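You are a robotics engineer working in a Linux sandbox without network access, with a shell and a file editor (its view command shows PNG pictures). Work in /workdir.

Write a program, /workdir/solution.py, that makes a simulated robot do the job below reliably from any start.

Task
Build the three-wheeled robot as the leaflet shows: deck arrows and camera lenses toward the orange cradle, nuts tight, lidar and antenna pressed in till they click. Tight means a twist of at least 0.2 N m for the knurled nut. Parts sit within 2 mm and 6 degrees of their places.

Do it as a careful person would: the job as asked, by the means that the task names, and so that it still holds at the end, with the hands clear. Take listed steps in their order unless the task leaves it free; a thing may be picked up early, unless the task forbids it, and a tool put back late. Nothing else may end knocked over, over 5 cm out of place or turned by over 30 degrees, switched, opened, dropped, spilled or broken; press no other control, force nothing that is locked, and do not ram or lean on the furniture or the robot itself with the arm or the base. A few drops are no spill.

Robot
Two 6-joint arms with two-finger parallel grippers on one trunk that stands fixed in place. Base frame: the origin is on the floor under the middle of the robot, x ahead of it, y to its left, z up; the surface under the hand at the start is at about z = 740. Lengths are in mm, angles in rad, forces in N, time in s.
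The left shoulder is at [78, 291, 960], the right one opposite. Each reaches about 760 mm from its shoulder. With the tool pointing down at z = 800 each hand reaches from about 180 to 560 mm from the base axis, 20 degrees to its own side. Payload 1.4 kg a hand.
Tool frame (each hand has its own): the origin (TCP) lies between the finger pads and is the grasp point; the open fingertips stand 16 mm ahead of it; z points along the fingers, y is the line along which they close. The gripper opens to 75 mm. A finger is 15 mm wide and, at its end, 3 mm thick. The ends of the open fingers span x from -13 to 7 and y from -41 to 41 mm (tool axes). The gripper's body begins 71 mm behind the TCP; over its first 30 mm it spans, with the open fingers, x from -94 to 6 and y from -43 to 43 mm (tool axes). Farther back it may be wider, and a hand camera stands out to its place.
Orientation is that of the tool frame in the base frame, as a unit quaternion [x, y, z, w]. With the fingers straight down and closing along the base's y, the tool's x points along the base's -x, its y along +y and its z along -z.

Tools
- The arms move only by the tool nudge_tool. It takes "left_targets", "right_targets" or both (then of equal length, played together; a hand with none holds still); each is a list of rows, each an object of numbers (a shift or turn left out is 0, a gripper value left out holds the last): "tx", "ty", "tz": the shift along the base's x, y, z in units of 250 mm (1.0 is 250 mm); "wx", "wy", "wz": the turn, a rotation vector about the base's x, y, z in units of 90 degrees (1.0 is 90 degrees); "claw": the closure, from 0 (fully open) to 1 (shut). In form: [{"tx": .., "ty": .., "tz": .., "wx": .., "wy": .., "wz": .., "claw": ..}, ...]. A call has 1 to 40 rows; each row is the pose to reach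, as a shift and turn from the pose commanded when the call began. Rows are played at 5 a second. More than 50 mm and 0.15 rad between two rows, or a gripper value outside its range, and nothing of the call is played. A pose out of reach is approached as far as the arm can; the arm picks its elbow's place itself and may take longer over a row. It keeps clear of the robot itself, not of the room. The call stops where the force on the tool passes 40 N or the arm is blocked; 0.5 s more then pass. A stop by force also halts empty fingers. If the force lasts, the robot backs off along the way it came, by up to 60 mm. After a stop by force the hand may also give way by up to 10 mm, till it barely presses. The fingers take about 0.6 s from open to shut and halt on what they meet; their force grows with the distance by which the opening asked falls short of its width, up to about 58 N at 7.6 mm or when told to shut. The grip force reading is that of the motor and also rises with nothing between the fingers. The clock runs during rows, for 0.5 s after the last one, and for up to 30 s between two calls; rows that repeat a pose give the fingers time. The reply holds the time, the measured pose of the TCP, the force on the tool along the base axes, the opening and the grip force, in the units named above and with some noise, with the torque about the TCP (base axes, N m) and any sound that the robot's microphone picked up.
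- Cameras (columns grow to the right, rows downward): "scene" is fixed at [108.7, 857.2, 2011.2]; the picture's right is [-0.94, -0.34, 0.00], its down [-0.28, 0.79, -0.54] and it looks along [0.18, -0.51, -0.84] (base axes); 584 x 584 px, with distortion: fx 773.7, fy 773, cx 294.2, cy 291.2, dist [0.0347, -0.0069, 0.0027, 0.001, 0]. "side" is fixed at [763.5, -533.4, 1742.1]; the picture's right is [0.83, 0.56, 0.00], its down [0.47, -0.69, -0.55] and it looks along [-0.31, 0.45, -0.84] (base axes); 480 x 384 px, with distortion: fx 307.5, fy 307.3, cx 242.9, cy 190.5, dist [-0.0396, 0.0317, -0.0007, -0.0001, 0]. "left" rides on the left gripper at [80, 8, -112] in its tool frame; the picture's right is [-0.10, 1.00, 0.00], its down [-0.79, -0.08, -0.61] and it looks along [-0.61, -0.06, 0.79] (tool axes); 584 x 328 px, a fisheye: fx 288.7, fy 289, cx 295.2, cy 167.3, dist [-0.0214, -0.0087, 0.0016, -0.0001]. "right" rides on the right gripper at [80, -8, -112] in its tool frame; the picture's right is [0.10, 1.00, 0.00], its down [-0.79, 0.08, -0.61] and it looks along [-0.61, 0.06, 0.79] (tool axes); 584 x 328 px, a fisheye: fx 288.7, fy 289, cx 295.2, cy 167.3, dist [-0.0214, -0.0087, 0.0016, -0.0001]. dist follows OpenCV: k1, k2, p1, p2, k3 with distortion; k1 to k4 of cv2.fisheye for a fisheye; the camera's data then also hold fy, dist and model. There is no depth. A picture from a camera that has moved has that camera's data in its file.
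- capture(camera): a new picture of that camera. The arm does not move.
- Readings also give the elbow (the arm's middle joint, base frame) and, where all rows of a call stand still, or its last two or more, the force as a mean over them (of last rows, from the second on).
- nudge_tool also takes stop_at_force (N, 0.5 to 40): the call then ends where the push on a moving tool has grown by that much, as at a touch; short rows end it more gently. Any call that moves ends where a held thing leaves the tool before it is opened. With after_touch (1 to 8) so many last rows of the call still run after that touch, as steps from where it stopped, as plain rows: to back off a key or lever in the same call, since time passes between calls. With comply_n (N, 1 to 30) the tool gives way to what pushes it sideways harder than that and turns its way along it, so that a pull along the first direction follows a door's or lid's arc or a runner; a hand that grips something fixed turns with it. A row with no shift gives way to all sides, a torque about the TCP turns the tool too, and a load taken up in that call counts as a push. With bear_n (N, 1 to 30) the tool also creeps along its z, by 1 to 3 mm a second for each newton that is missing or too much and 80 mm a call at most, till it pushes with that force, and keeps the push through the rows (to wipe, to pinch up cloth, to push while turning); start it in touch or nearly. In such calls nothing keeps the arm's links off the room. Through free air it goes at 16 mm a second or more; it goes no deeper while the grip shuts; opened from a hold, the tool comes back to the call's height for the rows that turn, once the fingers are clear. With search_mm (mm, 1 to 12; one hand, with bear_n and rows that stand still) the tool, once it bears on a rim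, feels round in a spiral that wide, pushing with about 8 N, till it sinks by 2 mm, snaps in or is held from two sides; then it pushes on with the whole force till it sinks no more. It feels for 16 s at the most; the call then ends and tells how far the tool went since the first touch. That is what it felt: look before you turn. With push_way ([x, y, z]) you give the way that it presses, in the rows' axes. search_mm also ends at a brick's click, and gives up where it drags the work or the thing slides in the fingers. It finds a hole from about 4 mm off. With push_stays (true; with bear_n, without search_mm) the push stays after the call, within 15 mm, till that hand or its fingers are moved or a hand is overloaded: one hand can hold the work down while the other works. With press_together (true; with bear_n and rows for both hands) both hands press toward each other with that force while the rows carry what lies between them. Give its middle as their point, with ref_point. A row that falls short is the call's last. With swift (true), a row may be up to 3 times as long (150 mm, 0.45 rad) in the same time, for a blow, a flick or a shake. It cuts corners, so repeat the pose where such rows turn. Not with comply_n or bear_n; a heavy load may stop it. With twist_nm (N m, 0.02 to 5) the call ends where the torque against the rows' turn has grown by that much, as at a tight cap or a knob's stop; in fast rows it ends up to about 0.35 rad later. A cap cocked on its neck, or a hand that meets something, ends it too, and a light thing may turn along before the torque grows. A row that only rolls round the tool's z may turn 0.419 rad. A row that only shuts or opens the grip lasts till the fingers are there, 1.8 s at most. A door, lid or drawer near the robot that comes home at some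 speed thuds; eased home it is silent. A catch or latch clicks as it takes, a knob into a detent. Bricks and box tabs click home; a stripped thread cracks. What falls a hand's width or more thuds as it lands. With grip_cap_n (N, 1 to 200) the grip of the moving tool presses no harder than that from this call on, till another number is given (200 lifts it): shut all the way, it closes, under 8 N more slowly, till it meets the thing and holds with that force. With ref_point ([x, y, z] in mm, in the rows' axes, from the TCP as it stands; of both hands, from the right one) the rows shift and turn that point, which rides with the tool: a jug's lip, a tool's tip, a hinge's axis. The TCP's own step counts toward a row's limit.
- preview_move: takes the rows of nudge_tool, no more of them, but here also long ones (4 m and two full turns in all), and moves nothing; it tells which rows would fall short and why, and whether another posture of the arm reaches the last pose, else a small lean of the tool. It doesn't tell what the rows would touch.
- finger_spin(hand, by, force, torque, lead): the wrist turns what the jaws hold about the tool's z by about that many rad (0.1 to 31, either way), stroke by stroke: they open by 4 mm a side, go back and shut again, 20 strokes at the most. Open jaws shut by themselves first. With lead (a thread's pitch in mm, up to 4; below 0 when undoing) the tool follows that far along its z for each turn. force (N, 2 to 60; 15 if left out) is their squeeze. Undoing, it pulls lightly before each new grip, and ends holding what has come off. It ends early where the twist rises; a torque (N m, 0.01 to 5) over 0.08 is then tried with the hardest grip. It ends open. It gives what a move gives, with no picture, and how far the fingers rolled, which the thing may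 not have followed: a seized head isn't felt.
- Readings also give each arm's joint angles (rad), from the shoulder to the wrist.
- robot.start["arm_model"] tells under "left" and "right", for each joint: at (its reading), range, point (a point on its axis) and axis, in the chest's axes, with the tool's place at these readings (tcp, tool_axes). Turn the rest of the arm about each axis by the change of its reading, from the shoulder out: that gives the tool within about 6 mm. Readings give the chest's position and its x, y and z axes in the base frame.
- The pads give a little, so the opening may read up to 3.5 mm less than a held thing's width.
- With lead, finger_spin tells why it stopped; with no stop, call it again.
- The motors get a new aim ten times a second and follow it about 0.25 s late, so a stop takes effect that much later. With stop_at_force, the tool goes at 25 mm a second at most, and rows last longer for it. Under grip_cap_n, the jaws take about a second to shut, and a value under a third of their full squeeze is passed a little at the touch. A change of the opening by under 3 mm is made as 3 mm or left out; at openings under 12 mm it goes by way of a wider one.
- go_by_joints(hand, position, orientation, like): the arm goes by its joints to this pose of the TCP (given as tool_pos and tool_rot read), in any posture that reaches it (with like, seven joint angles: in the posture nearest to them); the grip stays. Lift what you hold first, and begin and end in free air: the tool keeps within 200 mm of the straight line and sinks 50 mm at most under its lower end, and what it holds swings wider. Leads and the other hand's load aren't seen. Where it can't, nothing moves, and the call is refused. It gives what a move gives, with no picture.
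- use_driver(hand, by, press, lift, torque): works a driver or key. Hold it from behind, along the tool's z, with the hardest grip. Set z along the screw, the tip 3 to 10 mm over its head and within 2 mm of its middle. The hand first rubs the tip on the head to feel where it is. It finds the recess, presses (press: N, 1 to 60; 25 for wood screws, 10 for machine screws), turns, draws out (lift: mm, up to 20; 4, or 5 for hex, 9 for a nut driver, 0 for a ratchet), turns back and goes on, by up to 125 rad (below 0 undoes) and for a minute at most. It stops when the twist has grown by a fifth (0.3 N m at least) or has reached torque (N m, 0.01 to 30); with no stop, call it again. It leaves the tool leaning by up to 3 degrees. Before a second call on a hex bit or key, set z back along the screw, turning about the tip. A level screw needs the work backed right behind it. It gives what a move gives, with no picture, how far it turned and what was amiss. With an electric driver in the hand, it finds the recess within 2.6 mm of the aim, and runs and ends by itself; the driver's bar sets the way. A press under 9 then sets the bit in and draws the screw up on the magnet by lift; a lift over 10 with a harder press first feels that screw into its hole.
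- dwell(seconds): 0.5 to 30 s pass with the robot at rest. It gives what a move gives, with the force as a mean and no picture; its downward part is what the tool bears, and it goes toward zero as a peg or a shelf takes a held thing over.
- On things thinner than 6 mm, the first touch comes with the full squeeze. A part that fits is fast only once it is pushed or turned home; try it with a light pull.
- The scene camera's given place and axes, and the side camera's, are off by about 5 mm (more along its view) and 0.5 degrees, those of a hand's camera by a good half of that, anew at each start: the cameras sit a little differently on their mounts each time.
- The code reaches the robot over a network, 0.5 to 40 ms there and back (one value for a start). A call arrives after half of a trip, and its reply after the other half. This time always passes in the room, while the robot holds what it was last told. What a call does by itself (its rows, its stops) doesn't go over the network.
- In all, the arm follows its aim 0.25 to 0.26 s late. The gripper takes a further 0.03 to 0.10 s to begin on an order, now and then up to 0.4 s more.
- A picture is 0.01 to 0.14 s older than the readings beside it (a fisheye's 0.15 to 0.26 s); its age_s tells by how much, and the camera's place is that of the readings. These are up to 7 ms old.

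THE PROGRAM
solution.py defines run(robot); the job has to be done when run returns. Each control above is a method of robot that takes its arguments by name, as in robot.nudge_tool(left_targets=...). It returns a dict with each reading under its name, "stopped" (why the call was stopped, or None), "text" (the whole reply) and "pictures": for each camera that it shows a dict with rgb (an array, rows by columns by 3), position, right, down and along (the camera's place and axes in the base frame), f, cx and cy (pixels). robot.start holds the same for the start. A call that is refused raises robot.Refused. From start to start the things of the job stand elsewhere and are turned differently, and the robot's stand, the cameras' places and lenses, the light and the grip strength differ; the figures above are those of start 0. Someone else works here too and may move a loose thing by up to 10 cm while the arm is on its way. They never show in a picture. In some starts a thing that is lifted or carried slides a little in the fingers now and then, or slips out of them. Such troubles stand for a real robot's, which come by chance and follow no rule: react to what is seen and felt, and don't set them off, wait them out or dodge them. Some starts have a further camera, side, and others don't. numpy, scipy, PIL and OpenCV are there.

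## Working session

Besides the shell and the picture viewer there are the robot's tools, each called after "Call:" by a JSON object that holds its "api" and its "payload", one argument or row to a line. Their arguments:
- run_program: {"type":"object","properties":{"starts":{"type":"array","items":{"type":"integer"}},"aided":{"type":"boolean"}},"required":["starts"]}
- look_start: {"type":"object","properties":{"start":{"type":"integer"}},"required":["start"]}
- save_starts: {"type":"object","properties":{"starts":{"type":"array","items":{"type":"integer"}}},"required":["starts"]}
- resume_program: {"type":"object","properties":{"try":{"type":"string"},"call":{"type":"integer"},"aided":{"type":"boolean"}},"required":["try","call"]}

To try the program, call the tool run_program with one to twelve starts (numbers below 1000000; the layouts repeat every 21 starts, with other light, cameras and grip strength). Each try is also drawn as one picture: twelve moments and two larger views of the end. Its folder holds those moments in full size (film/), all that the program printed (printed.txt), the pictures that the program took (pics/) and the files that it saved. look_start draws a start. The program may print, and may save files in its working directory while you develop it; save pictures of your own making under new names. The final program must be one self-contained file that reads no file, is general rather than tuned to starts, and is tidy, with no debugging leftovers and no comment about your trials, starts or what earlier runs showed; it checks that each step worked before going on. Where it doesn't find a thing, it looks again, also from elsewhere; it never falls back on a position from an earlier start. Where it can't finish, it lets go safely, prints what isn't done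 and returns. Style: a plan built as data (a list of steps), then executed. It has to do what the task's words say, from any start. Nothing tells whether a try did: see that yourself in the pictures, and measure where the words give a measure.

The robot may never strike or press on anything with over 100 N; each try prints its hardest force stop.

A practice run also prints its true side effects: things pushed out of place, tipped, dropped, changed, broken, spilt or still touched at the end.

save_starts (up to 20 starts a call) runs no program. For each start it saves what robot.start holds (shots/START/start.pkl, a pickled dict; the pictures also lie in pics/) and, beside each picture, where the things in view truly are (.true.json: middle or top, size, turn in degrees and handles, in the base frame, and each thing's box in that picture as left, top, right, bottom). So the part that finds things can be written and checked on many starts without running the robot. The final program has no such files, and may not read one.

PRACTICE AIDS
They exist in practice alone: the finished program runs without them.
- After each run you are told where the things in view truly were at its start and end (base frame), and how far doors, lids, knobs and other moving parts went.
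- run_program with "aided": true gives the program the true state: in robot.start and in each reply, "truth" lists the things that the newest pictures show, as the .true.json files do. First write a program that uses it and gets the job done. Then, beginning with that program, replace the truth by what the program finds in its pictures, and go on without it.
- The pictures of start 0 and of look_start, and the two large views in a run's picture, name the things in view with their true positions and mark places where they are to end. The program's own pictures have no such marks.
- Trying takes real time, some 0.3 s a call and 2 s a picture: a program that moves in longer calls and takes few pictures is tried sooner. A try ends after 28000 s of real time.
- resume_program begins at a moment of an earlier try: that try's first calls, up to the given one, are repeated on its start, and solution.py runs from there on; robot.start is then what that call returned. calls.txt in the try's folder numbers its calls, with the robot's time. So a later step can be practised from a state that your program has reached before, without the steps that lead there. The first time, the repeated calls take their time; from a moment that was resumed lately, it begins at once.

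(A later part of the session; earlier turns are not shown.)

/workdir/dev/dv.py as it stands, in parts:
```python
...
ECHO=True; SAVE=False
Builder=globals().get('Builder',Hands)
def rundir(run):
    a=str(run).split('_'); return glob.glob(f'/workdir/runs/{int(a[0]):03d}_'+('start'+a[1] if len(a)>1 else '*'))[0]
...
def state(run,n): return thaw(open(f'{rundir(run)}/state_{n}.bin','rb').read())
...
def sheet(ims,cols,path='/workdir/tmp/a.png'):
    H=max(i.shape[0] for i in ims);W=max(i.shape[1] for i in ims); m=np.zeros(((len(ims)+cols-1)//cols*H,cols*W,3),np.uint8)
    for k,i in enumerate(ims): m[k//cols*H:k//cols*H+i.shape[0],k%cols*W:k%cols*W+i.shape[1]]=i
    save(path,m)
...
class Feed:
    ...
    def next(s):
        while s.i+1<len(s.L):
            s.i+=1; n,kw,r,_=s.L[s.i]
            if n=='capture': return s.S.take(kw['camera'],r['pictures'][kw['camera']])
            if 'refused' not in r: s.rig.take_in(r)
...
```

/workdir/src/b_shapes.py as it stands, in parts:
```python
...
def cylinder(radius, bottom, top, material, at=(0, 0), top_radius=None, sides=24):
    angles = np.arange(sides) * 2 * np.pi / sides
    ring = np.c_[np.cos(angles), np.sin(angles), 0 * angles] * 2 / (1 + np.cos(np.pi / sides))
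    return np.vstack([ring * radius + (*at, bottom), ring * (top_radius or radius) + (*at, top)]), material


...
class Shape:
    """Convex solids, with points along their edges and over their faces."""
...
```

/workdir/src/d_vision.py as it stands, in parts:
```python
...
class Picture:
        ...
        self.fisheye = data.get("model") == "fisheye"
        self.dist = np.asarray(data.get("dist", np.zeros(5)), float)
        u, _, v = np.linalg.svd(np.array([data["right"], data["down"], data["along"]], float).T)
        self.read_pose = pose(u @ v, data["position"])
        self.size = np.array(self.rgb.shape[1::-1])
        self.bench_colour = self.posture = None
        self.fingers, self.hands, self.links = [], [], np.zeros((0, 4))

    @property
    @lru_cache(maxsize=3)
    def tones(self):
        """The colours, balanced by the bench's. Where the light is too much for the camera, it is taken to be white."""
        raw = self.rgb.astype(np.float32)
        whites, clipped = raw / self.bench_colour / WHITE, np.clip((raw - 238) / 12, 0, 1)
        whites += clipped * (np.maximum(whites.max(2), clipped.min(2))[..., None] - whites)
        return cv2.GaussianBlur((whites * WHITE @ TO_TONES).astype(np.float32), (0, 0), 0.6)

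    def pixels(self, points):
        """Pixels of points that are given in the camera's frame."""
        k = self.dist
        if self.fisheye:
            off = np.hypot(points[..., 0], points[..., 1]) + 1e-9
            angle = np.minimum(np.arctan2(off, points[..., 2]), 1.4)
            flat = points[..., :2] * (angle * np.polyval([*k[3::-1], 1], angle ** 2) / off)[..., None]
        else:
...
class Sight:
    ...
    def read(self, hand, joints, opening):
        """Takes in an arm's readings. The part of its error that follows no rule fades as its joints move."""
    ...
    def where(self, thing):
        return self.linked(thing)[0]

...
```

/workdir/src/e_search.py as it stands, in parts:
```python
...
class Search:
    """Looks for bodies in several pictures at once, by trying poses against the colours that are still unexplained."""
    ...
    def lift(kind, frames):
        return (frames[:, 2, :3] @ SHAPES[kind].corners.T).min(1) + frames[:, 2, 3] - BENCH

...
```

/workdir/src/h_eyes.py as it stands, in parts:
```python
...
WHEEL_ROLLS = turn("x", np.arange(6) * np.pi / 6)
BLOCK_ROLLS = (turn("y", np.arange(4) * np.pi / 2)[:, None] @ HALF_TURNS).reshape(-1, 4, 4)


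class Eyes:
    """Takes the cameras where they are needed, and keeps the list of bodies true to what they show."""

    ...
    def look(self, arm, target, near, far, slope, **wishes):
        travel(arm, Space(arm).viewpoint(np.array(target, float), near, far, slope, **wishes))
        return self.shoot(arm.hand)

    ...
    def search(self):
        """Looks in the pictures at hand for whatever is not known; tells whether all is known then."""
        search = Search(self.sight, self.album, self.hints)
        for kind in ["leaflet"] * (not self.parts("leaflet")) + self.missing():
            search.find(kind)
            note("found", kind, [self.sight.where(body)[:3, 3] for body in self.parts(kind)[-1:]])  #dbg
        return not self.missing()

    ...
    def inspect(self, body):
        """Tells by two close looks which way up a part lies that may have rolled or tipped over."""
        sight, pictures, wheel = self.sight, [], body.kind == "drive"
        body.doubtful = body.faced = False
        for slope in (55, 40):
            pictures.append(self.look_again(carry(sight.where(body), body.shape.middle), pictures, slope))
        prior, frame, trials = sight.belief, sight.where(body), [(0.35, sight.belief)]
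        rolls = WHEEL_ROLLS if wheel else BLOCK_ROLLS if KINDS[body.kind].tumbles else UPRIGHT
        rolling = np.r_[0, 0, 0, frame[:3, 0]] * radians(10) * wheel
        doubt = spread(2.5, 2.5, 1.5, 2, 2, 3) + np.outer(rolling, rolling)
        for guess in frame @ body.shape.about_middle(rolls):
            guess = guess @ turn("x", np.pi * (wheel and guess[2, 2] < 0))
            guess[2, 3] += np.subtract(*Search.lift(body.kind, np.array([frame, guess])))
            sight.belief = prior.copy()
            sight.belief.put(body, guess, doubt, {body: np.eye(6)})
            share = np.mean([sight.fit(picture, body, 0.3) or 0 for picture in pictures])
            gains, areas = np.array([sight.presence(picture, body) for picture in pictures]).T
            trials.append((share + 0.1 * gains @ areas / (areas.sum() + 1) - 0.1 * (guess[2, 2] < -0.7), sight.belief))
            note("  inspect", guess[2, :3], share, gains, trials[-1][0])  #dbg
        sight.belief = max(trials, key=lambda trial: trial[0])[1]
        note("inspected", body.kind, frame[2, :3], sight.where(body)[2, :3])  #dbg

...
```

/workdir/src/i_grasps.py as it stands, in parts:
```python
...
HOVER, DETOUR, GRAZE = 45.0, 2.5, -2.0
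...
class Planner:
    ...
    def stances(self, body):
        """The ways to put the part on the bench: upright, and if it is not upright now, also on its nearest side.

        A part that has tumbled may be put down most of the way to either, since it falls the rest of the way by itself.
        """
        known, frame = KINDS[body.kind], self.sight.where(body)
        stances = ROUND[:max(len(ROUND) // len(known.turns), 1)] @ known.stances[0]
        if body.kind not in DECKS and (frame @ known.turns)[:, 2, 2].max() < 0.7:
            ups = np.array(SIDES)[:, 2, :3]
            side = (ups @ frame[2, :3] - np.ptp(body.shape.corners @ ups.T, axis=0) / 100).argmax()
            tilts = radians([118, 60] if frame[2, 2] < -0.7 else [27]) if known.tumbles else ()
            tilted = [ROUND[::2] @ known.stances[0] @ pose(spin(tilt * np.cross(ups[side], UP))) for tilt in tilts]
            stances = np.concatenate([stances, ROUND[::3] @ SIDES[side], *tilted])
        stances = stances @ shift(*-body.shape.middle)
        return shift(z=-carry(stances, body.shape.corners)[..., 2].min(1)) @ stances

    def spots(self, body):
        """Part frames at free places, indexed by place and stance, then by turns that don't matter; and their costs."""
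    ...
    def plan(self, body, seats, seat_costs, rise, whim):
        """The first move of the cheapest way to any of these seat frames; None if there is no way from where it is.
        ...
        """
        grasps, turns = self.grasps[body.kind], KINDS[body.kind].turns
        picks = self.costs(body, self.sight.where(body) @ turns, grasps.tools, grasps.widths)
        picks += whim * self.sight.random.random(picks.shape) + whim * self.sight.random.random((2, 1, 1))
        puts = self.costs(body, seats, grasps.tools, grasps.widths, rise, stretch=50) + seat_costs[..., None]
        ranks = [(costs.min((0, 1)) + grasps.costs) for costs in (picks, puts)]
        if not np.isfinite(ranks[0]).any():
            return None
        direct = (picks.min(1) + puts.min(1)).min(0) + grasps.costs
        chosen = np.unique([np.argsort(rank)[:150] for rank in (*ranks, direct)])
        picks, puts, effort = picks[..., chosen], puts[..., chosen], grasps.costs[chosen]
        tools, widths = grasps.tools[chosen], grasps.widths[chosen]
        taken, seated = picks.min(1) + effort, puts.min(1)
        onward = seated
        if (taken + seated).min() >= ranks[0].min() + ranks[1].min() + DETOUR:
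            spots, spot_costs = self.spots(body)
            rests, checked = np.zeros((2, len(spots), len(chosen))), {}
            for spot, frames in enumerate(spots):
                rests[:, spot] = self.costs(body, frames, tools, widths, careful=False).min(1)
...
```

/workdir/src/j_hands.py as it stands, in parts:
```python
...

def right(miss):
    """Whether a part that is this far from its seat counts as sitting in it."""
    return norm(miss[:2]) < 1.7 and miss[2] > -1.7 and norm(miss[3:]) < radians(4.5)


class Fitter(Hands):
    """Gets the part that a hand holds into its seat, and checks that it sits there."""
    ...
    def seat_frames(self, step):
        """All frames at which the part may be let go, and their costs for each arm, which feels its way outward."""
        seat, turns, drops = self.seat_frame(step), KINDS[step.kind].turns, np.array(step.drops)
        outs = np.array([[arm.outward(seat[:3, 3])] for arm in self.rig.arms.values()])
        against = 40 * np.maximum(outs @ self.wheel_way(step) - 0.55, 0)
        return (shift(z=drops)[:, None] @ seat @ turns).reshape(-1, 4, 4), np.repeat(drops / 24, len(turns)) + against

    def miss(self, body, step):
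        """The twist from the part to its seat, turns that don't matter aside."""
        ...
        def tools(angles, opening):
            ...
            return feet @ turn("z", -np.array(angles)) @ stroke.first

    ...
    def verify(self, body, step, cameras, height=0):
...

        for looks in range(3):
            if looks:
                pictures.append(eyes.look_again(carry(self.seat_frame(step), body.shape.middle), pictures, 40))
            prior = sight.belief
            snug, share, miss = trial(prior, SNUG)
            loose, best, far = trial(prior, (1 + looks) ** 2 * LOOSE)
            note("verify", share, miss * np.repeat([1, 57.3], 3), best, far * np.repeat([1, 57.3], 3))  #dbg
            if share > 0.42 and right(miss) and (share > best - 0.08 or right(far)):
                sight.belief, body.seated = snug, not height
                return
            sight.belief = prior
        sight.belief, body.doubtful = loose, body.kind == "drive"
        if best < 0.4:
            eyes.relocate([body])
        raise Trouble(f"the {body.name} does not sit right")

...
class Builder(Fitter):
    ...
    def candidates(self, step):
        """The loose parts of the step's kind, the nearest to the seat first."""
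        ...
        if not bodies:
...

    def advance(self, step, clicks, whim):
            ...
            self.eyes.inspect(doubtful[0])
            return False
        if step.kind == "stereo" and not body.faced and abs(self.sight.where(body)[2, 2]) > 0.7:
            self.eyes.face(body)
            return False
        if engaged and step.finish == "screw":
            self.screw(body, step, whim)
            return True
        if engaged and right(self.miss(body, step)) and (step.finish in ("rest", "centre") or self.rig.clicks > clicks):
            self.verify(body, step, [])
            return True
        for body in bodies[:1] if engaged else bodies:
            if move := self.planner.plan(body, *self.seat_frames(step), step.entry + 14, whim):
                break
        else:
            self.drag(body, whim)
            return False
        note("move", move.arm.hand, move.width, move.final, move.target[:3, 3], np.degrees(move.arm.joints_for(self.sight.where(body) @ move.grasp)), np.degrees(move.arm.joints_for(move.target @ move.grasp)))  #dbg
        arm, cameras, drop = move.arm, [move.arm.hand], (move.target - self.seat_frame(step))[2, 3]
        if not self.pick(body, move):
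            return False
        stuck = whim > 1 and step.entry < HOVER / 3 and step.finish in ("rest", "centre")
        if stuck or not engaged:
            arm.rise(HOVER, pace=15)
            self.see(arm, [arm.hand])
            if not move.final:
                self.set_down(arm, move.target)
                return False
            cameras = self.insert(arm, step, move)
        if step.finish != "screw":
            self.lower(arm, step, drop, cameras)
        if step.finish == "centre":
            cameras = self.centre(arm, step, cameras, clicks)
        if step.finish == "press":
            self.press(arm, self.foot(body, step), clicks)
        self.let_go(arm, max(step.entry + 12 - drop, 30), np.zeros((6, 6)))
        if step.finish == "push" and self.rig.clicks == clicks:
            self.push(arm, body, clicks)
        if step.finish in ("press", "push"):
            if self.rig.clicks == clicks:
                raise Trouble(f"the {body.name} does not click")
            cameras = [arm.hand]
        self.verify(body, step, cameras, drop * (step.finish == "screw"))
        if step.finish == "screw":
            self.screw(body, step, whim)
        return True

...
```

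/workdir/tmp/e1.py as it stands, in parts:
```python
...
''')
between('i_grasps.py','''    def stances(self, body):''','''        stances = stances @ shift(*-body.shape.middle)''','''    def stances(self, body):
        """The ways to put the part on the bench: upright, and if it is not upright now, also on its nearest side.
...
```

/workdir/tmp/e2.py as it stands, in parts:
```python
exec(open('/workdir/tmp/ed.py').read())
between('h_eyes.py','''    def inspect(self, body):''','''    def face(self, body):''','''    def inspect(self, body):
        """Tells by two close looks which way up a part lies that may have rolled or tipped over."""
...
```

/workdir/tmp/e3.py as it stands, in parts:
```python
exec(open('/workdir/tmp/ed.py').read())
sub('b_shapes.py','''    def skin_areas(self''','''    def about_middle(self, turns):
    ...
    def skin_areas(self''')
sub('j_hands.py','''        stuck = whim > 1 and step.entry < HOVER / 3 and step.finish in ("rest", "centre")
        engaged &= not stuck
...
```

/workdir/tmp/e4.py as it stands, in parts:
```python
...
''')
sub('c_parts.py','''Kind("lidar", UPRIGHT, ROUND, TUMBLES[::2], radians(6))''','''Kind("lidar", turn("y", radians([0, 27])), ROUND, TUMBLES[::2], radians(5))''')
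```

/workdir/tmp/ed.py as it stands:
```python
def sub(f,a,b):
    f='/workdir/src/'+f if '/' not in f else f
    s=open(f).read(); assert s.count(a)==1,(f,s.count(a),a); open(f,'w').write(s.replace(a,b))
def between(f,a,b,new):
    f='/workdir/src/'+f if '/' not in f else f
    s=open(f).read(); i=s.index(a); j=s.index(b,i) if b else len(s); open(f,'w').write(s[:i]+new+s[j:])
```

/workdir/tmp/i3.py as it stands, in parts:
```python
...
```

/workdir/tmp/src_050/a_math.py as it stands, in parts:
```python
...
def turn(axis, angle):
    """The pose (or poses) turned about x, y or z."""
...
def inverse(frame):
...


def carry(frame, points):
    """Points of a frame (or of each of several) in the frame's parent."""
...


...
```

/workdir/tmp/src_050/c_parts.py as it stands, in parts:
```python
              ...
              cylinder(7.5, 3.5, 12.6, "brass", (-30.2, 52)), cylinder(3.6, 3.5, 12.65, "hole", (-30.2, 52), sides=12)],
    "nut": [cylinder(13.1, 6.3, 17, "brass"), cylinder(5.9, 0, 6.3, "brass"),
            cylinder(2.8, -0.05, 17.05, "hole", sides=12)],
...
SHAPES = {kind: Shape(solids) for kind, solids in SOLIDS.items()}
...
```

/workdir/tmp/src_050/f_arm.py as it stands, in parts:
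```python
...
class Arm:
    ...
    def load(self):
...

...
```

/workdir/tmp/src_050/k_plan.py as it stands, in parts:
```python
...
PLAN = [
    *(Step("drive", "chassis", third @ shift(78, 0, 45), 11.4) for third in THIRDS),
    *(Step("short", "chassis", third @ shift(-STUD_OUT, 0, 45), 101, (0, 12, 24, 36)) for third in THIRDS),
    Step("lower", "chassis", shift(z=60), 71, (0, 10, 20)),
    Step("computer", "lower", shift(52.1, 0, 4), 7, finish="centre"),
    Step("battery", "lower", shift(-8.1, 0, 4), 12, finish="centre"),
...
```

```bash
cd /workdir; cat > tmp/p3.py <<'EOF'
import sys,re
exec(open('/workdir/dev/dv.py').read()); ECHO=True
Y=lambda a:turn('y',radians(a))
run='048_322';k=18;kind='stereo'; cp=int(re.search(rf'\[(\d+) \d+s\] === STEP {k} ',open(rundir(run)+'/notes.txt').read())[1]); eyes=state(run,cp); S=eyes.sight
B=Builder(eyes); b=B.candidates(PLAN[k])[0]; spots,_=B.planner.spots(b)
G=B.planner.grasps[kind]
for w in set(G.widths):
    t=G.tools[G.widths==w]; print(w,len(t),sorted(set(np.degrees(np.arctan2(t[:,0,2]+t[:,1,2],-t[:,2,2])).round())))
for j in range(3):
    f=turn('z',S.random.uniform(0,6.3))@Y(180+(j-1)*2); f[:2,3]=spots[S.random.integers(len(spots)),0,:2,3]; f[2,3]=-Search.lift(kind,f[None])[0]; S.belief.values[b]=f
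    print(f[:3,3]); m=B.planner.plan(b,*B.seat_frames(PLAN[k]),PLAN[k].entry+14,0); print(m and m.target[2,:3])
EOF
python tmp/p3.py
```

```text
65.1 1036 [np.float64(-135.0), np.float64(-128.0), np.float64(-120.0), np.float64(-113.0), np.float64(-105.0), np.float64(-97.0), np.float64(-90.0), np.float64(-82.0), np.float64(-75.0), np.float64(-67.0), np.float64(-60.0), np.float64(-52.0), np.float64(-45.0), np.float64(-38.0), np.float64(-30.0), np.float64(-22.0), np.float64(-15.0), np.float64(-7.0), np.float64(0.0), np.float64(7.0), np.float64(15.0), np.float64(23.0), np.float64(30.0), np.float64(38.0), np.float64(45.0), np.float64(53.0), np.float64(60.0), np.float64(68.0), np.float64(75.0), np.float64(83.0), np.float64(90.0), np.float64(98.0), np.float64(105.0), np.float64(113.0), np.float64(120.0), np.float64(128.0), np.float64(135.0)]
23.0 1036 [np.float64(-135.0), np.float64(-128.0), np.float64(-120.0), np.float64(-113.0), np.float64(-105.0), np.float64(-97.0), np.float64(-90.0), np.float64(-83.0), np.float64(-75.0), np.float64(-67.0), np.float64(-60.0), np.float64(-52.0), np.float64(-45.0), np.float64(-38.0), np.float64(-30.0), np.float64(-22.0), np.float64(-15.0), np.float64(-7.0), np.float64(0.0), np.float64(7.0), np.float64(15.0), np.float64(23.0), np.float64(30.0), np.float64(38.0), np.float64(45.0), np.float64(53.0), np.float64(60.0), np.float64(68.0), np.float64(75.0), np.float64(83.0), np.float64(90.0), np.float64(98.0), np.float64(105.0), np.float64(112.0), np.float64(120.0), np.float64(128.0), np.float64(135.0)]
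[469.26 243.15 767.93]
[0 3s] plan stereo direct inf best inf pick 1.79 seat 1.93
None
[443.29 412.18 767.55]
[0 3s] plan stereo direct inf best inf pick 1.81 seat 1.93
None
[417.34 386.17 767.93]
[0 4s] plan stereo direct inf best 7.28 pick 1.97 seat 1.93
[ 0.88  0.   -0.47]
```

```bash
cd /workdir; python - <<'EOF'
exec(open('/workdir/tmp/ed.py').read())
sub('i_grasps.py','radians([118, 60] if','radians([118, 60, -60, -118] if')
EOF
cat > tmp/i2.py <<'EOF'
exec(open('/workdir/dev/dv.py').read()); ECHO=False
ims=[]
for run,n in [('050_11',171),('050_17',605),('050_5',943),('050_9',585),('050_9',973),('050_13',394),('050_13',300),('050_5',289),('050_17',200)]:
    E=state(run,n); S=E.sight; body,t=E.sample
    for p in E.album[-2:]:
        c=p.pixels(carry(inverse(S.where(p))@S.where(body),body.shape.middle)).astype(int)
        im=np.pad(p.rgb,((70,70),(70,70),(0,0)))[c[1]+40:c[1]+100,c[0]+40:c[0]+100]
        im=cv2.resize((255*(im/255.)**.9).astype(np.uint8),None,fx=4,fy=4,interpolation=cv2.INTER_CUBIC)
        cv2.putText(im,f'{run} {n} {t and t["tilt"]}',(4,14),0,.5,(255,255,0),1); ims.append(im)
sheet(ims,6)
EOF
python tmp/i2.py;  timeout 560 python tmp/p2.py sb
```

```text
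stereo [-1.  0.  0.] ['65>27  1s', '65>27  1s', '65>27  1s', '65>27  1s', '65>27  1s', '65>27  1s']
stereo [1. 0. 0.] ['65F 0s', '65F 0s', '65>90 65F 1s', '65F 0s', '65F 0s', '65>90 65F 4s']
stereo [-0.  0. -1.] ['- 1s', '- 1s', '- 1s', '- 1s', '65>118 65F 2s', '65>118 65F 2s']
battery [-1.  0.  0.] ['71F 0s', '71F 0s', '71F 0s', '71>0  1s', '71>27  1s', '71F 0s']
battery [-0.  0. -1.] ['71>118 71F 1s', '71>118 71F 1s', '71>118 71F 1s', '71>118 71F 2s', '71>118 71F 2s', '71>118 71F 1s']
computer [-1.  0.  0.] ['55>90 55F 1s', '55F 0s', '55>90 55F 1s', '55F 0s', '55>90 55F 1s', '55>90 55F 1s']
computer [-0.  0. -1.] ['- 1s', '55>118 55F 3s', '55>90 55F 4s', '55>90 55F 3s', '55>118 55F 6s', '55>90 55F 5s']
```

View /workdir/tmp/a.png

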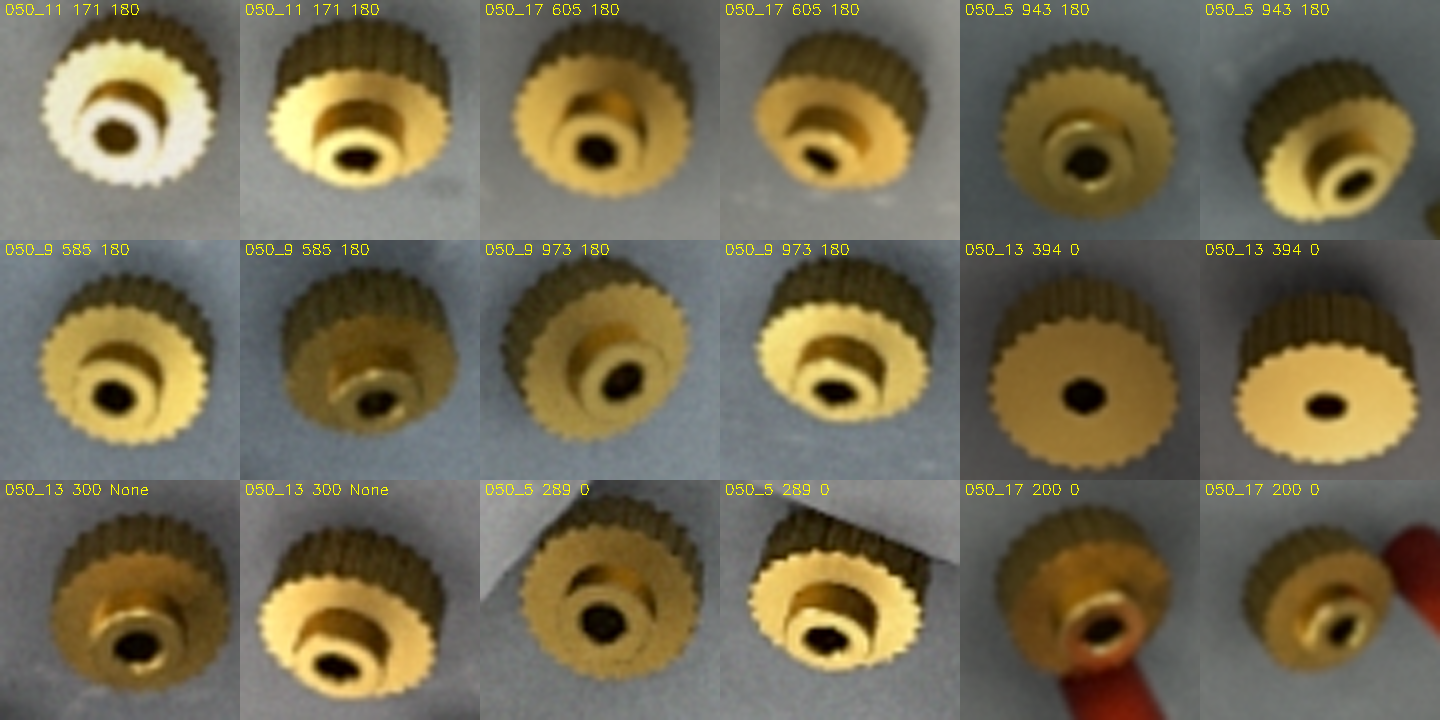

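```bash
cd /workdir; cat > tmp/i4.py <<'EOF'
exec(open('/workdir/dev/dv.py').read()); ECHO=False
rows=[('050_11',171),('050_17',605),('050_5',943),('050_9',585),('050_9',973),('050_13',300),('050_5',289),('050_17',200),('050_13',394),('050_13',669),('050_5',125),('050_5',714)]
for r,h,H in eval(sys.argv[1]):
  SHAPES['nut']=Shape([cylinder(13.1, h, H, "brass"), cylinder(r, 0, h, "brass"), cylinder(2.8, -0.05, H+.05, "hole", sides=12)]); out=[]
  for run,n in rows:
    E=state(run,n); S=E.sight; body,t=E.sample
    P=E.album[-2:]; f=S.where(body); E.look_again=lambda t,ps,s:P[len(ps)]; lift=Search.lift('nut',f[None])[0]
    BLOCK_ROLLS=turn('y',np.array([0,np.pi]))
    _NOTES.clear(); E.inspect(body); g=S.where(body)
    ms=[float(l.split()[-1]) for l in _NOTES if '  inspect' in l]
    if f[2,2]<0: ms=ms[::-1]
    out.append((100*ms[0],100*ms[1]+10,lift))
  print(r,h,H,' '.join('%.0f/%.0f'%o[:2] for o in out),np.mean(out[:8],0)[:2],flush=True)
print([round(o[2],1) for o in out])
EOF
(timeout 500 python tmp/i4.py "[(5.9,6.3,17),(6.5,6.3,17),(7,6.3,17)]" > tmp/o0.txt 2>&1 &  timeout 500 python tmp/i4.py "[(6.5,7,17),(6.5,7.7,17),(6.5,7.7,17.7)]" > tmp/o1.txt 2>&1; wait); cat tmp/o0.txt tmp/o1.txt; python - <<'EOF'
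import json,glob
for f in sorted(glob.glob('/workdir/shots/[0-4]/pics/*scene.true.json')):
    T=json.load(open(f)); T=T if isinstance(T,list) else next(v for v in T.values() if isinstance(v,list))
    print([(t['size'],t['centre'][2]) for t in T if 'nut' in t['name']][:1])
EOF
```

```text
5.9 6.3 17 75/82 102/111 104/104 102/106 107/117 100/105 103/110 91/86 138/92 140/90 134/90 126/85 [ 98.   102.62]
6.5 6.3 17 77/86 103/115 104/109 103/113 105/123 101/112 102/117 91/89 138/88 139/89 134/89 126/81 [ 98.25 108.  ]
7 6.3 17 76/86 103/117 104/110 103/114 104/123 103/116 102/121 91/93 138/87 140/89 133/88 126/79 [ 98.25 110.  ]
[np.float64(-1.6), np.float64(-1.4), np.float64(-6.2), np.float64(-1.4), np.float64(-1.9), np.float64(-7.3), np.float64(-2.2), np.float64(-0.8), np.float64(-0.7), np.float64(-2.4), np.float64(-0.7), np.float64(-0.5)]
6.5 7 17 78/83 105/114 105/105 103/109 108/122 102/108 103/116 94/86 136/87 138/84 133/86 125/80 [ 99.75 105.38]
6.5 7.7 17 77/76 104/110 105/98 103/105 105/118 101/102 101/111 92/83 134/82 138/24 133/82 124/76 [ 98.5  100.38]
6.5 7.7 17.7 78/76 105/108 106/99 104/103 108/117 101/102 103/109 93/78 137/85 139/80 135/83 125/77 [99.75 99.  ]
[np.float64(-2.3), np.float64(-2.1), np.float64(-6.2), np.float64(-2.1), np.float64(-2.6), np.float64(-7.3), np.float64(-2.2), np.float64(-1.5), np.float64(-0.7), np.float64(-2.4), np.float64(-0.7), np.float64(-0.5)]
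[([27.0, 27.0, 17.0], 748.0)]
[([27.0, 27.0, 17.0], 748.0)]
[([27.0, 27.0, 17.0], 748.0)]
[([27.0, 27.0, 17.0], 748.0)]
[([27.0, 27.0, 17.0], 748.0)]
```

```bash
cd /workdir; python - <<'EOF'
exec(open('/workdir/tmp/ed.py').read())
sub('c_parts.py','cylinder(5.9, 0, 6.3, "brass")','cylinder(6.8, 0, 6.3, "brass")')
sub('h_eyes.py','''            trials.append((share + 0.1 * gains @ areas / (areas.sum() + 1) - 0.1 * (guess[2, 2] < -0.7), sight.belief))
''','''            odds = UPSIDE_DOWN_ODDS.get(body.kind, -0.15) * (guess[2, 2] < -0.7)
            trials.append((share + 0.13 * gains @ areas / (areas.sum() + 1) + odds, sight.belief))
''')
sub('h_eyes.py','''.reshape(-1, 4, 4)


class Eyes''','''.reshape(-1, 4, 4)
UPSIDE_DOWN_ODDS = {"nut": 0.15, "lidar": -0.05}  # These two are top-heavy.


class Eyes''')
sub('h_eyes.py','[(0.35, sight.belief)]','[(0.5, sight.belief)]')
sub('i_grasps.py','''        direct = (picks.min(1) + puts.min(1)).min(0) + grasps.costs
''','''        direct = (picks.min(1) + puts.min(1)).min(0) + grasps.costs
        direct = np.minimum(direct, 1000 + self.sight.random.random(len(direct)))
''')
EOF
(timeout 500 python tmp/i3.py 0 stereo nut computer lidar drive > tmp/o0.txt 2>&1 &  timeout 500 python tmp/i3.py 1 stereo nut computer lidar drive > tmp/o1.txt 2>&1; wait); cat tmp/o0.txt tmp/o1.txt | sort | tr -s ' ' | python -c "
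import sys,re
for l in sys.stdin:
    v=re.findall(r'\[([^]]*)\]',l); a,b=[[float(x) for x in s.split()] for s in v]
    ms=sorted(map(float,l.split('truth')[1].split()[1:]))
    if abs(a[2]-b[2])>.25 or a[0]*b[0]<-.5 and 'stereo' in l or ms[-1]<70: print(l,end='')
"; timeout 200 python tmp/p2.py s
```

```text
computer 050_0 410 [-0. 0. 1.] -> [-0.01 -0. -1. ] truth ? 100 99 60 60 120 121 60 58
computer 050_0 857 [-0. 0. 1.] -> [ 0.01 0.01 -1. ] truth ? 119 119 35 48 136 136 60 70
computer 050_10 93 [ 0.1 -0. 1. ] -> [ 0.07 -0. -1. ] truth 176 111 111 35 35 126 126 64 65
computer 050_11 1068 [-0. -0. 1.] -> [-0.01 0.01 -1. ] truth ? 108 108 29 43 128 128 40 41
computer 050_2 1080 [0. 0. 1.] -> [-0. -0. -1.] truth ? 115 116 64 63 133 132 61 59
computer 050_3 849 [0. 0. 1.] -> [-0.01 0. -1. ] truth ? 124 124 67 67 143 142 72 74
computer 050_5 453 [0. 0. 1.] -> [-0.01 0.01 -1. ] truth ? 111 111 66 65 134 134 59 61
drive 050_0 242 [ 0.2 -0.2 1. ] -> [0.2 0.98 0.05] truth ? 56 73 73 88 51 77
drive 050_11 776 [-0.2 -0.4 0.9] -> [-0.18 -0.98 -0. ] truth 90 75 58 71 90 92 50
drive 050_13 592 [0.2 0.5 0.9] -> [0.2 0.98 0.02] truth 91 97 69 109 69 100 69
drive 050_17 258 [ 0.2 -0.4 0.9] -> [ 0.2 -0.97 0.14] truth 98 72 53 77 49 89 51
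drive 050_17 865 [0. 0.2 1. ] -> [0.02 0.16 0.99] truth ? -30 -27 -30 -30 -27 -29
drive 050_2 208 [ 0.2 -0.6 0.8] -> [0.2 0.97 0.14] truth ? 82 62 82 57 90 57
drive 050_2 786 [-0.3 -0.6 0.8] -> [-0.29 -0.56 0.78] truth ? -31 -34 -30 -33 -32 -30
drive 050_5 88 [0.2 0.2 1. ] -> [ 0.19 -0.98 0.06] truth 86 57 80 92 94 31 83
lidar 050_3 941 [-0.3 -0.2 0.9] -> [-0.29 -0.18 0.94] truth ? 41 41 35 36 36 38 47 47
nut 050_0 352 [0. 0. 1.] -> [0.04 0.02 1. ] truth ? -10 -10 -8 -8 9 9 -11 -12
nut 050_11 344 [ 0. 1. -0.] -> [ 0.01 1. -0.02] truth ? -52 -52 -52 -52 -52 -52 -52 -52
nut 050_13 300 [ 0. -0. 1.] -> [-0.03 -0.02 -1. ] truth ? 112 113 89 89 142 142 94 94
nut 050_16 548 [ 0. -0. -1.] -> [ 0.02 -0.01 -1. ] truth ? -17 -20 -40 -20 -38 -38 -12 -35
nut 050_17 1121 [ 0.1 -0. 1. ] -> [-0.02 -0.01 -1. ] truth ? 98 98 77 77 110 110 60 60
nut 050_17 797 [0.1 0. 1. ] -> [-0.01 -0.03 -1. ] truth ? 96 97 74 75 128 126 52 68
nut 050_3 358 [-0. -0. 1.] -> [-0.01 0.09 -1. ] truth ? -6 -4 36 33 58 60 36 32
nut 050_5 1243 [0. 0.1 1. ] -> [-0.02 0.03 -1. ] truth ? 119 118 75 75 154 154 107 106
nut 050_5 289 [0. 0. 1.] -> [-0. 0. -1.] truth ? 113 111 50 48 148 148 42 43
nut 050_5 943 [-0. -0. 1.] -> [-0.01 -0.02 -1. ] truth 180 115 116 97 97 137 137 93 92
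nut 050_9 207 [0. 0. 1.] -> [-0. 0.01 -1. ] truth ? 115 114 89 88 141 141 88 89
stereo 050_11 229 [-1. 0. 0.] -> [ 1. -0. -0.03] truth 90 90 60 74 67 103 91 82 90
stereo 050_16 1031 [0. 0. 1.] -> [-1. 0.01 -0.01] truth 90 94 76 95 55 66 80 54 93
stereo 050_16 251 [ 0. -0. 1.] -> [-1. -0. -0.02] truth 90 99 86 108 53 73 84 53 105
stereo 050_17 1234 [0.1 0. 1. ] -> [0.05 0.02 1. ] truth ? 20 26 11 5 9 7 5 11
stereo 050_17 503 [0. 0. 1.] -> [0.02 0. 1. ] truth ? -23 -25 -20 -25 -40 -38 -25 -19
stereo 050_2 236 [ 0. -0. 1.] -> [ 0.04 -0.03 1. ] truth ? -22 -22 -22 -22 -37 -38 -22 -21
stereo 050_5 153 [ 0.1 -0. 1. ] -> [-1. -0.01 0.02] truth 90 75 37 91 41 54 55 47 90
stereo 050_5 915 [1. 0. 0.] -> [-1. -0. -0.01] truth 90 98 110 89 108 109 66 84 74
stereo [-1.  0.  0.] ['65>27  1s', '65>27  1s', '65>27  1s', '65>27  1s', '65>27  1s', '65>27  1s']
stereo [1. 0. 0.] ['65F 0s', '65>27  2s', '65>90 65F 2s', '65>90 65F 2s', '65F 0s', '65>90 65F 3s']
stereo [-0.  0. -1.] ['65>90 65>27  2s', '65>90 65>27  2s', '65>90 65>27  3s', '65>90 65>27  2s', '65>118 65F 2s', '65>118 65F 2s']
```

```bash
cd /workdir; for d in 048_start346 045_start286 046_start302 048_start339 046_start314 046_start311; do echo "## $d"; grep -av "   fit\|TEXT\|candidate\|checkpoint\|  rub\|  see" runs/$d/notes.txt | grep -a -B5 -A3 "TROUBLE" | cut -c1-175 | tr -s ' '; done
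```

```text
## 048_start346
[440 1013s] centre [ 0.34 0.02 0.38 -0.45 1.29 -0. ]
[446 1026s] verify 0.68 [ 0.01 0.59 0.2 -0.34 0.98 0.51] 0.68 [-0.04 0.61 0.21 -0.31 1.09 0.58]
[446 1026s] === STEP 8 battery
[446 1026s] haul left bite 5.00 width 56.00 lean 60.00 [ 8.65 85.42 30.97 3.75 2.39 1.25]
[455 1036s] pick miss [ 4.78 -0.25 0.7 -0.19 0.74 0.14] above 17.94 opening 72.00
[458 1039s] TROUBLE the fingers do not get down beside the battery 
[461 1044s] haul left bite 5.00 width 56.00 lean 60.00 [ 8.64 85.14 31.52 3.49 2.39 1.23]
[472 1056s] pick miss [ 7.95 0.65 1.45 -0.19 1.12 0.18] above 18.03 opening 72.00
[477 1060s] pinched 35.50 56.00
--
[570 1340s] pressed [-2.95 -3.03 -0.86 -2.81 -1.51 -2.57]
[575 1356s] verify 0.00 [ 0. 0. 0. -0. 0. 0.] 0.65 [-1.43 0.92 -6.52 10.8 0.11 0.44]
[578 1361s] doubt left 0.30 (0.71 0.64) [ 2876.06 15289.67] (0.44 0.58)
[578 1362s] verify 0.00 [ 0. 0. 0. -0. 0. 0.] 0.66 [ 1.81 2.24 -7.16 10.59 0.04 -0.54]
[581 1368s] verify 0.00 [ 0. 0. 0. -0. 0. 0.] 0.64 [ 0.16 3.23 -6.2 11. 0.06 -0.05]
[581 1368s] TROUBLE the battery does not sit right 
[582 1371s] plan battery direct 5.11 best 5.11 pick 2.51 seat 2.53
[582 1371s] move left 35.30 True [536.15 84.54 804.54] [-11.89 56.63 66.89 35.81 61.46 67.14] [-14.76 58.36 60.1 44.6 50.42 68.5 ]
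[591 1382s] pick miss [-0.15 -1.14 0.42 0.4 0.09 -0.79] above 22.34 opening 46.30
--
[673 1663s] down [ 0.61 0.24 -64.46 -0.48 -0.15 -0. ] 2.54 to 0.00 stride 6.87 lag [ 0.39 3.14 -0.88 1.08 1.11 -0.37]
[674 1667s] down [ 0.18 -0.68 -64.97 -0.15 -0.09 -0. ] 2.03 to 0.00 stride 3.54 lag [-0.42 3.09 -0.8 3.25 -0.82 1.13]
[680 1676s] verify 0.77 [ 0.05 0.08 -2.33 0.01 -0.62 0. ] 0.76 [ 0.16 -0.02 -3.35 -0.07 -0.05 -0. ]
[683 1681s] verify 0.69 [ 0.03 -0.13 -2.15 -0.3 -0.53 0. ] 0.68 [ 0.08 -0.11 -2.96 -0.09 -0.32 0. ]
[686 1685s] verify 0.66 [-0. -0.27 -1.77 -0.63 -0.61 -0. ] 0.64 [ 0.08 -0.4 -2.43 -1.25 -0.59 -0. ]
[686 1685s] TROUBLE the long spacer does not sit right 
[688 1693s] plan long direct 1.21 best 1.21 pick 0.91 seat 0.43
[688 1693s] move left 14 True [592.73 86.05 829.16] [-26.91 52.14 73.71 14.31 -22.28 -22.54] [-23.33 49.09 81.5 4.51 -5.55 -5.39]
[696 1704s] pick miss [ 1.65 1.3 0.09 -0.05 0.52 0.48] above 37.00 opening 30.00
## 045_start286
[1159 4116s] relocate (stereo) ([ 778.09 -294.21 737.89])
[1165 4126s] found stereo [ 782.23 -288.73 739.35]
[1168 4130s] face -1.00 -0.15 0.77 [-167.76 1.66 138.64]
[1168 4131s] haul right bite 9.00 width 48.00 lean 56.00 [ -3.89 85.61 28.71 12.42 -17.87 -12.84]
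[1175 4137s] pick miss [13.51 2.82 0.88 -0.51 1.87 0.57] above 18.30 opening 59.00
[1178 4140s] TROUBLE the fingers do not get down beside the stereo camera 
[1181 4144s] haul right bite 7.00 width 48.00 lean 56.00 [ -4.01 85.61 28.7 12.45 -17.97 -12.91]
[1192 4153s] pick miss [-0.19 -0.73 -0.7 0.17 -0.02 0.04] above 19.00 opening 59.00
[1194 4155s] pinched 22.80 48.00
## 046_start302
[96 240s] === STEP 1 drive
[96 241s] plan drive direct 20.75 best 7.96 pick 1.69 seat 2.81
[96 241s] move left 35.10 False [356.41 130.67 761.81] [ 3.76 64.23 63.92 51. -43.27 -8.01] [-24.75 31.64 112.94 34.62 -3.43 -69.72]
[103 250s] pick miss [ 0.33 0.51 1.1 -0.13 0.23 -0.03] above 37.00 opening 51.10
[105 251s] gripped 30.40 35.10 53.50
[105 251s] TROUBLE the fingers do not hold the drive unit as meant 
[109 259s] plan drive direct 21.50 best 8.78 pick 2.28 seat 2.81
[109 259s] move left 35.10 False [359.88 128.69 761.81] [ 3.78 64.5 63.45 51.36 -43.16 -7.76] [-24.78 32.35 111.78 35.06 -3.42 -69.76]
[112 263s] relocate (drive) ([500.75 448.8 761.04])
## 048_start339
[1036 3723s] press 11 [493.86 -27.97 908.69] F (0.70 1.10 14.20) (-0.02 -0.08 0.00) lag [0.12 4.89 3.44 8.09 0.05 0.46] 0
[1037 3731s] press 17 [491.65 -29.45 904.55] F (0.00 0.70 18.90) (-0.03 -0.15 0.00) lag [ 0.08 6.88 4.56 12.03 -0.15 0.48] 1
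[1043 3751s] verify 0.76 [ 0.1 -0.05 -0.43 -0.2 0.1 0. ] 0.85 [ 1.28 0.72 -2.89 0.23 -0.58 -0. ]
[1046 3756s] verify 0.84 [ 0.28 0.44 -2.17 0.12 0.08 -0. ] 0.78 [ 0.29 -0.33 -0.67 -1.14 0.46 0. ]
[1049 3761s] verify 0.83 [ 0.23 0.17 -2.16 0.07 0.12 0. ] 0.83 [ 0.35 -0.05 -2.75 -0.11 0.15 0. ]
[1049 3761s] TROUBLE the antenna does not sit right 
[1050 3765s] plan antenna direct 0.84 best 0.84 pick 0.52 seat 0.46
[1050 3765s] move left 8.30 True [501.37 -23.07 868.84] [-36.83 32.6 88.52 14.65 -2.57 -3.41] [-33.9 33.2 87.67 15.48 9.26 8.33]
[1058 3775s] pick miss [ 2.02 0.27 -0.39 -0.14 0.31 0.25] above 37.00 opening 24.30
## 046_start314
[96 237s] === STEP 1 drive
[96 237s] plan drive direct inf best 11.15 pick 0.43 seat 6.17
[96 237s] move left 35.10 False [421.59 114.74 761.81] [ 0.29 42.41 92.73 45.19 -1.64 0.37] [-16.3 40.86 101.29 38.01 11.37 -91.33]
[103 244s] pick miss [ 0.76 0.74 1.02 0.02 0.19 -0.31] above 30.74 opening 51.10
[105 246s] gripped 35.30 35.10 57.20
[113 264s] TROUBLE the left arm was stopped: stopped in row 5 (left hand): the held thing left the tool; the commanded pose is now the measured one 
[117 268s] relocate (drive) ([423.33 106.31 778.85])
[123 275s] found drive ([428.16 109.58 761.75])
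[123 275s] plan drive direct 9.19 best 9.19 pick 1.01 seat 6.41
--
[418 803s] === STEP 8 battery
[418 804s] plan battery direct 17.47 best 9.36 pick 0.72 seat 3.06
[418 804s] move left 35.30 False [415.15 483.2 740. ] [14.5 72.51 54.94 3.23 21.14 18.02] [ 44.63 43.57 106.76 29.62 52.1 89.41]
[425 812s] pick miss [ 1.71 0.77 0.68 -0.18 0.22 -0.25] above 29.49 opening 51.30
[427 814s] gripped 35.30 35.30 57.00
[428 817s] TROUBLE the left arm was stopped: stopped in row 11 (left hand): the held thing left the tool; the commanded pose is now the measured one 
[433 821s] relocate (battery) ([730.2 417.92 800.59])
[439 830s] found battery ([722.14 416.94 741.4 ])
[439 832s] plan battery direct 29.46 best 10.45 pick 1.71 seat 3.06
--
[659 1355s] approach [-1.53 0.93 4.92 0.05 1.2 0.06] lean [-0.01 1.16 0. ]
[664 1378s] down [ 0.67 1.46 -14.94 0.32 -0.02 0.22] 2.06 to 0.00 stride 14 lag [ 0.27 -2.56 0.91 -2.53 1.22 -0.78]
[670 1387s] verify 0.81 [-0.8 0.14 -1.86 0.27 -0.04 0.03] 0.80 [-0.72 0.13 -2.02 0.27 -0.07 0.02]
[674 1395s] verify 0.80 [-0.63 0.09 -1.72 0.06 -0.17 -0.13] 0.81 [-0.61 0.1 -1.83 0.07 -0.17 -0.06]
[677 1400s] verify 0.81 [-0.54 0.18 -1.72 0.04 -0.17 -0.07] 0.72 [-0.46 0.23 -1.83 0.1 -0.08 0.06]
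[677 1400s] TROUBLE the upper deck does not sit right 
[678 1403s] plan upper direct 3.37 best 3.37 pick 2.97 seat 2.24
[678 1403s] move right 37.00 True [575.97 31.75 853.87] [36.33 47.35 83.3 -7.87 17.43 11.2 ] [36.35 47.44 83.7 -8.48 17.38 11.21]
[686 1411s] pick miss [ 2.28 -0.45 -0.28 0. 0.43 -0.24] above 18.88 opening 53.00
## 046_start311
[623 1329s] hover [-5.85 1.15 9.27 0.47 -0.28 -0. ]
[627 1334s] approach [-1.1 0.56 3.71 1.64 -0.56 -0. ] lean [ 3.44 -3.32 -0. ]
[631 1346s] down [ -2.55 -0.74 -14.79 -1.03 0.55 0. ] 52.21 to 12.00 stride 4 lag [-0.63 1.85 -1.14 -1.56 -0.45 -2.08]
[632 1351s] down [ -2.85 -1.4 -29.78 -2.35 0.94 0. ] 37.22 to 12.00 stride 8 lag [-0.57 1.75 -1.13 -1.43 0.4 -0.68]
[633 1357s] down [ -1.75 0.15 -50.56 -0.14 0.32 -0. ] 16.44 to 12.00 stride 16 lag [ 0.48 2.06 -0.8 -2.07 0.58 -1.01]
[634 1361s] TROUBLE the right arm was stopped: right hand out of reach, approached as far as the arm can 
[641 1393s] plan long direct 0.43 best 0.43 pick 0.37 seat 0.33
[641 1393s] move left 14 True [392.08 19.32 829. ] [-39.64 39.31 82.24 47.66 -8.19 -41.72] [-39.58 39.13 85.45 41.04 1.85 4.09]
[650 1409s] pick miss [1.35 1.3 0.81 0.05 0.19 0.21] above 37.00 opening 30.00
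```

```bash
cd /workdir; python - <<'EOF'
exec(open('/workdir/tmp/ed.py').read())
sub('j_hands.py','''

def right(miss):
    """Whether a part that is this far from its seat counts as sitting in it."""
    return norm(miss[:2]) < 1.7 and miss[2] > -1.7 and norm(miss[3:]) < radians(4.5)
''','''
    @property
    def clicks(self):
        return self.finish in ("press", "push")

    def right(self, miss):
        """Whether a part this far from its seat counts as sitting in it. A click tells more of its height than a look."""
        return norm(miss[:2]) < 1.7 and -miss[2] < (3 if self.clicks else 1.7) and norm(miss[3:]) < radians(4.5)
''')
sub('j_hands.py','if share > 0.42 and right(miss) and (share > best - 0.08 or right(far)):','if share > 0.42 and step.right(miss) and (share > best - 0.08 or step.right(far)):')
sub('j_hands.py','''if engaged and right(self.miss(body, step)) and (step.finish in ("rest", "centre") or self.rig.clicks > clicks):''','''if engaged and step.right(self.miss(body, step)) and (not step.clicks or self.rig.clicks > clicks):''')
sub('j_hands.py','''        if step.finish in ("press", "push"):
            if''','''        if step.clicks:
            if''')
sub('j_hands.py','''step.entry < HOVER / 3 and step.finish in ("rest", "centre")''','''step.entry < HOVER / 3 and not step.clicks''')
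EOF
grep -n "right(" src/*.py | cut -c1-120; grep -av "   fit\|TEXT\|checkpoint\|  rub\|  see" runs/046_start302/notes.txt | grep -a -A14 "TROUBLE" | cut -c1-175 | tr -s ' '; cat dev/build.py dev/m_full.py
```

```text
src/j_hands.py:200:    def right(self, miss):
src/j_hands.py:521:            if share > 0.42 and step.right(miss) and (share > best - 0.08 or step.right(far)):
src/j_hands.py:559:        if engaged and step.right(self.miss(body, step)) and (not step.clicks or self.rig.clicks > cl
[105 251s] TROUBLE the fingers do not hold the drive unit as meant 
[109 259s] plan drive direct 21.50 best 8.78 pick 2.28 seat 2.81
[109 259s] move left 35.10 False [359.88 128.69 761.81] [ 3.78 64.5 63.45 51.36 -43.16 -7.76] [-24.78 32.35 111.78 35.06 -3.42 -69.76]
[112 263s] relocate (drive) ([500.75 448.8 761.04])
[118 270s] candidate drive [592.55 63.36 767.94] [ 0.32 -0.12 0.94] 58.98 0.00
[118 270s] candidate drive [598.71 60.31 767.76] [ 0.32 -0.02 0.95] 47.65 0.00
[118 271s] candidate drive [501.63 446.14 762.68] [ 0.21 -0.22 0.95] 8496.59 0.67
[118 271s] candidate drive [502.48 445.44 762.98] [0.22 0.96 0.17] 5637.76 0.45
[118 272s] candidate drive [502.29 447.68 761.64] [ 0.19 -0.97 -0.13] 6157.15 0.55
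[118 272s] found drive ([502.15 448.39 761.2 ])
[118 274s] plan drive direct 18.94 best 7.45 pick 1.06 seat 2.82
[118 274s] move left 35.10 False [353.16 130.46 761.81] [24.34 46.47 91.3 22.5 19.73 20.1 ] [-36.15 29.38 120.17 26.65 -25.72 -80.18]
[125 283s] pick miss [-0.14 -1.15 0.15 -0.13 0.03 0.14] above 37.00 opening 51.10
[127 285s] gripped 35.60 35.10 53.80
[135 301s] set down [-1.66 -0.17 -0.15 -0.28 0.36 -0.14]
#!/usr/bin/env python
"""build.py            -> final solution.py (no #dbg lines)
build.py MAIN.py [k=v] -> dev solution.py with tail and dev_main from MAIN.py"""
import sys,glob,re
src="\n\n".join(open(f).read().strip("\n")+"\n" for f in sorted(glob.glob('/workdir/src/*.py')))
if len(sys.argv)<2:
    src="".join(l for l in src.splitlines(True) if not l.rstrip().endswith('#dbg'))
else:
    src+=open('/workdir/dev/tail.py').read()+"\n"+open(sys.argv[1]).read()+"\n"+"".join(a+"\n" for a in sys.argv[2:])
compile(src,'solution.py','exec')
open('/workdir/solution.py','w').write(src); print('built',src.count("\n"),'lines')
def dev_main(robot): _final_run(robot)
```

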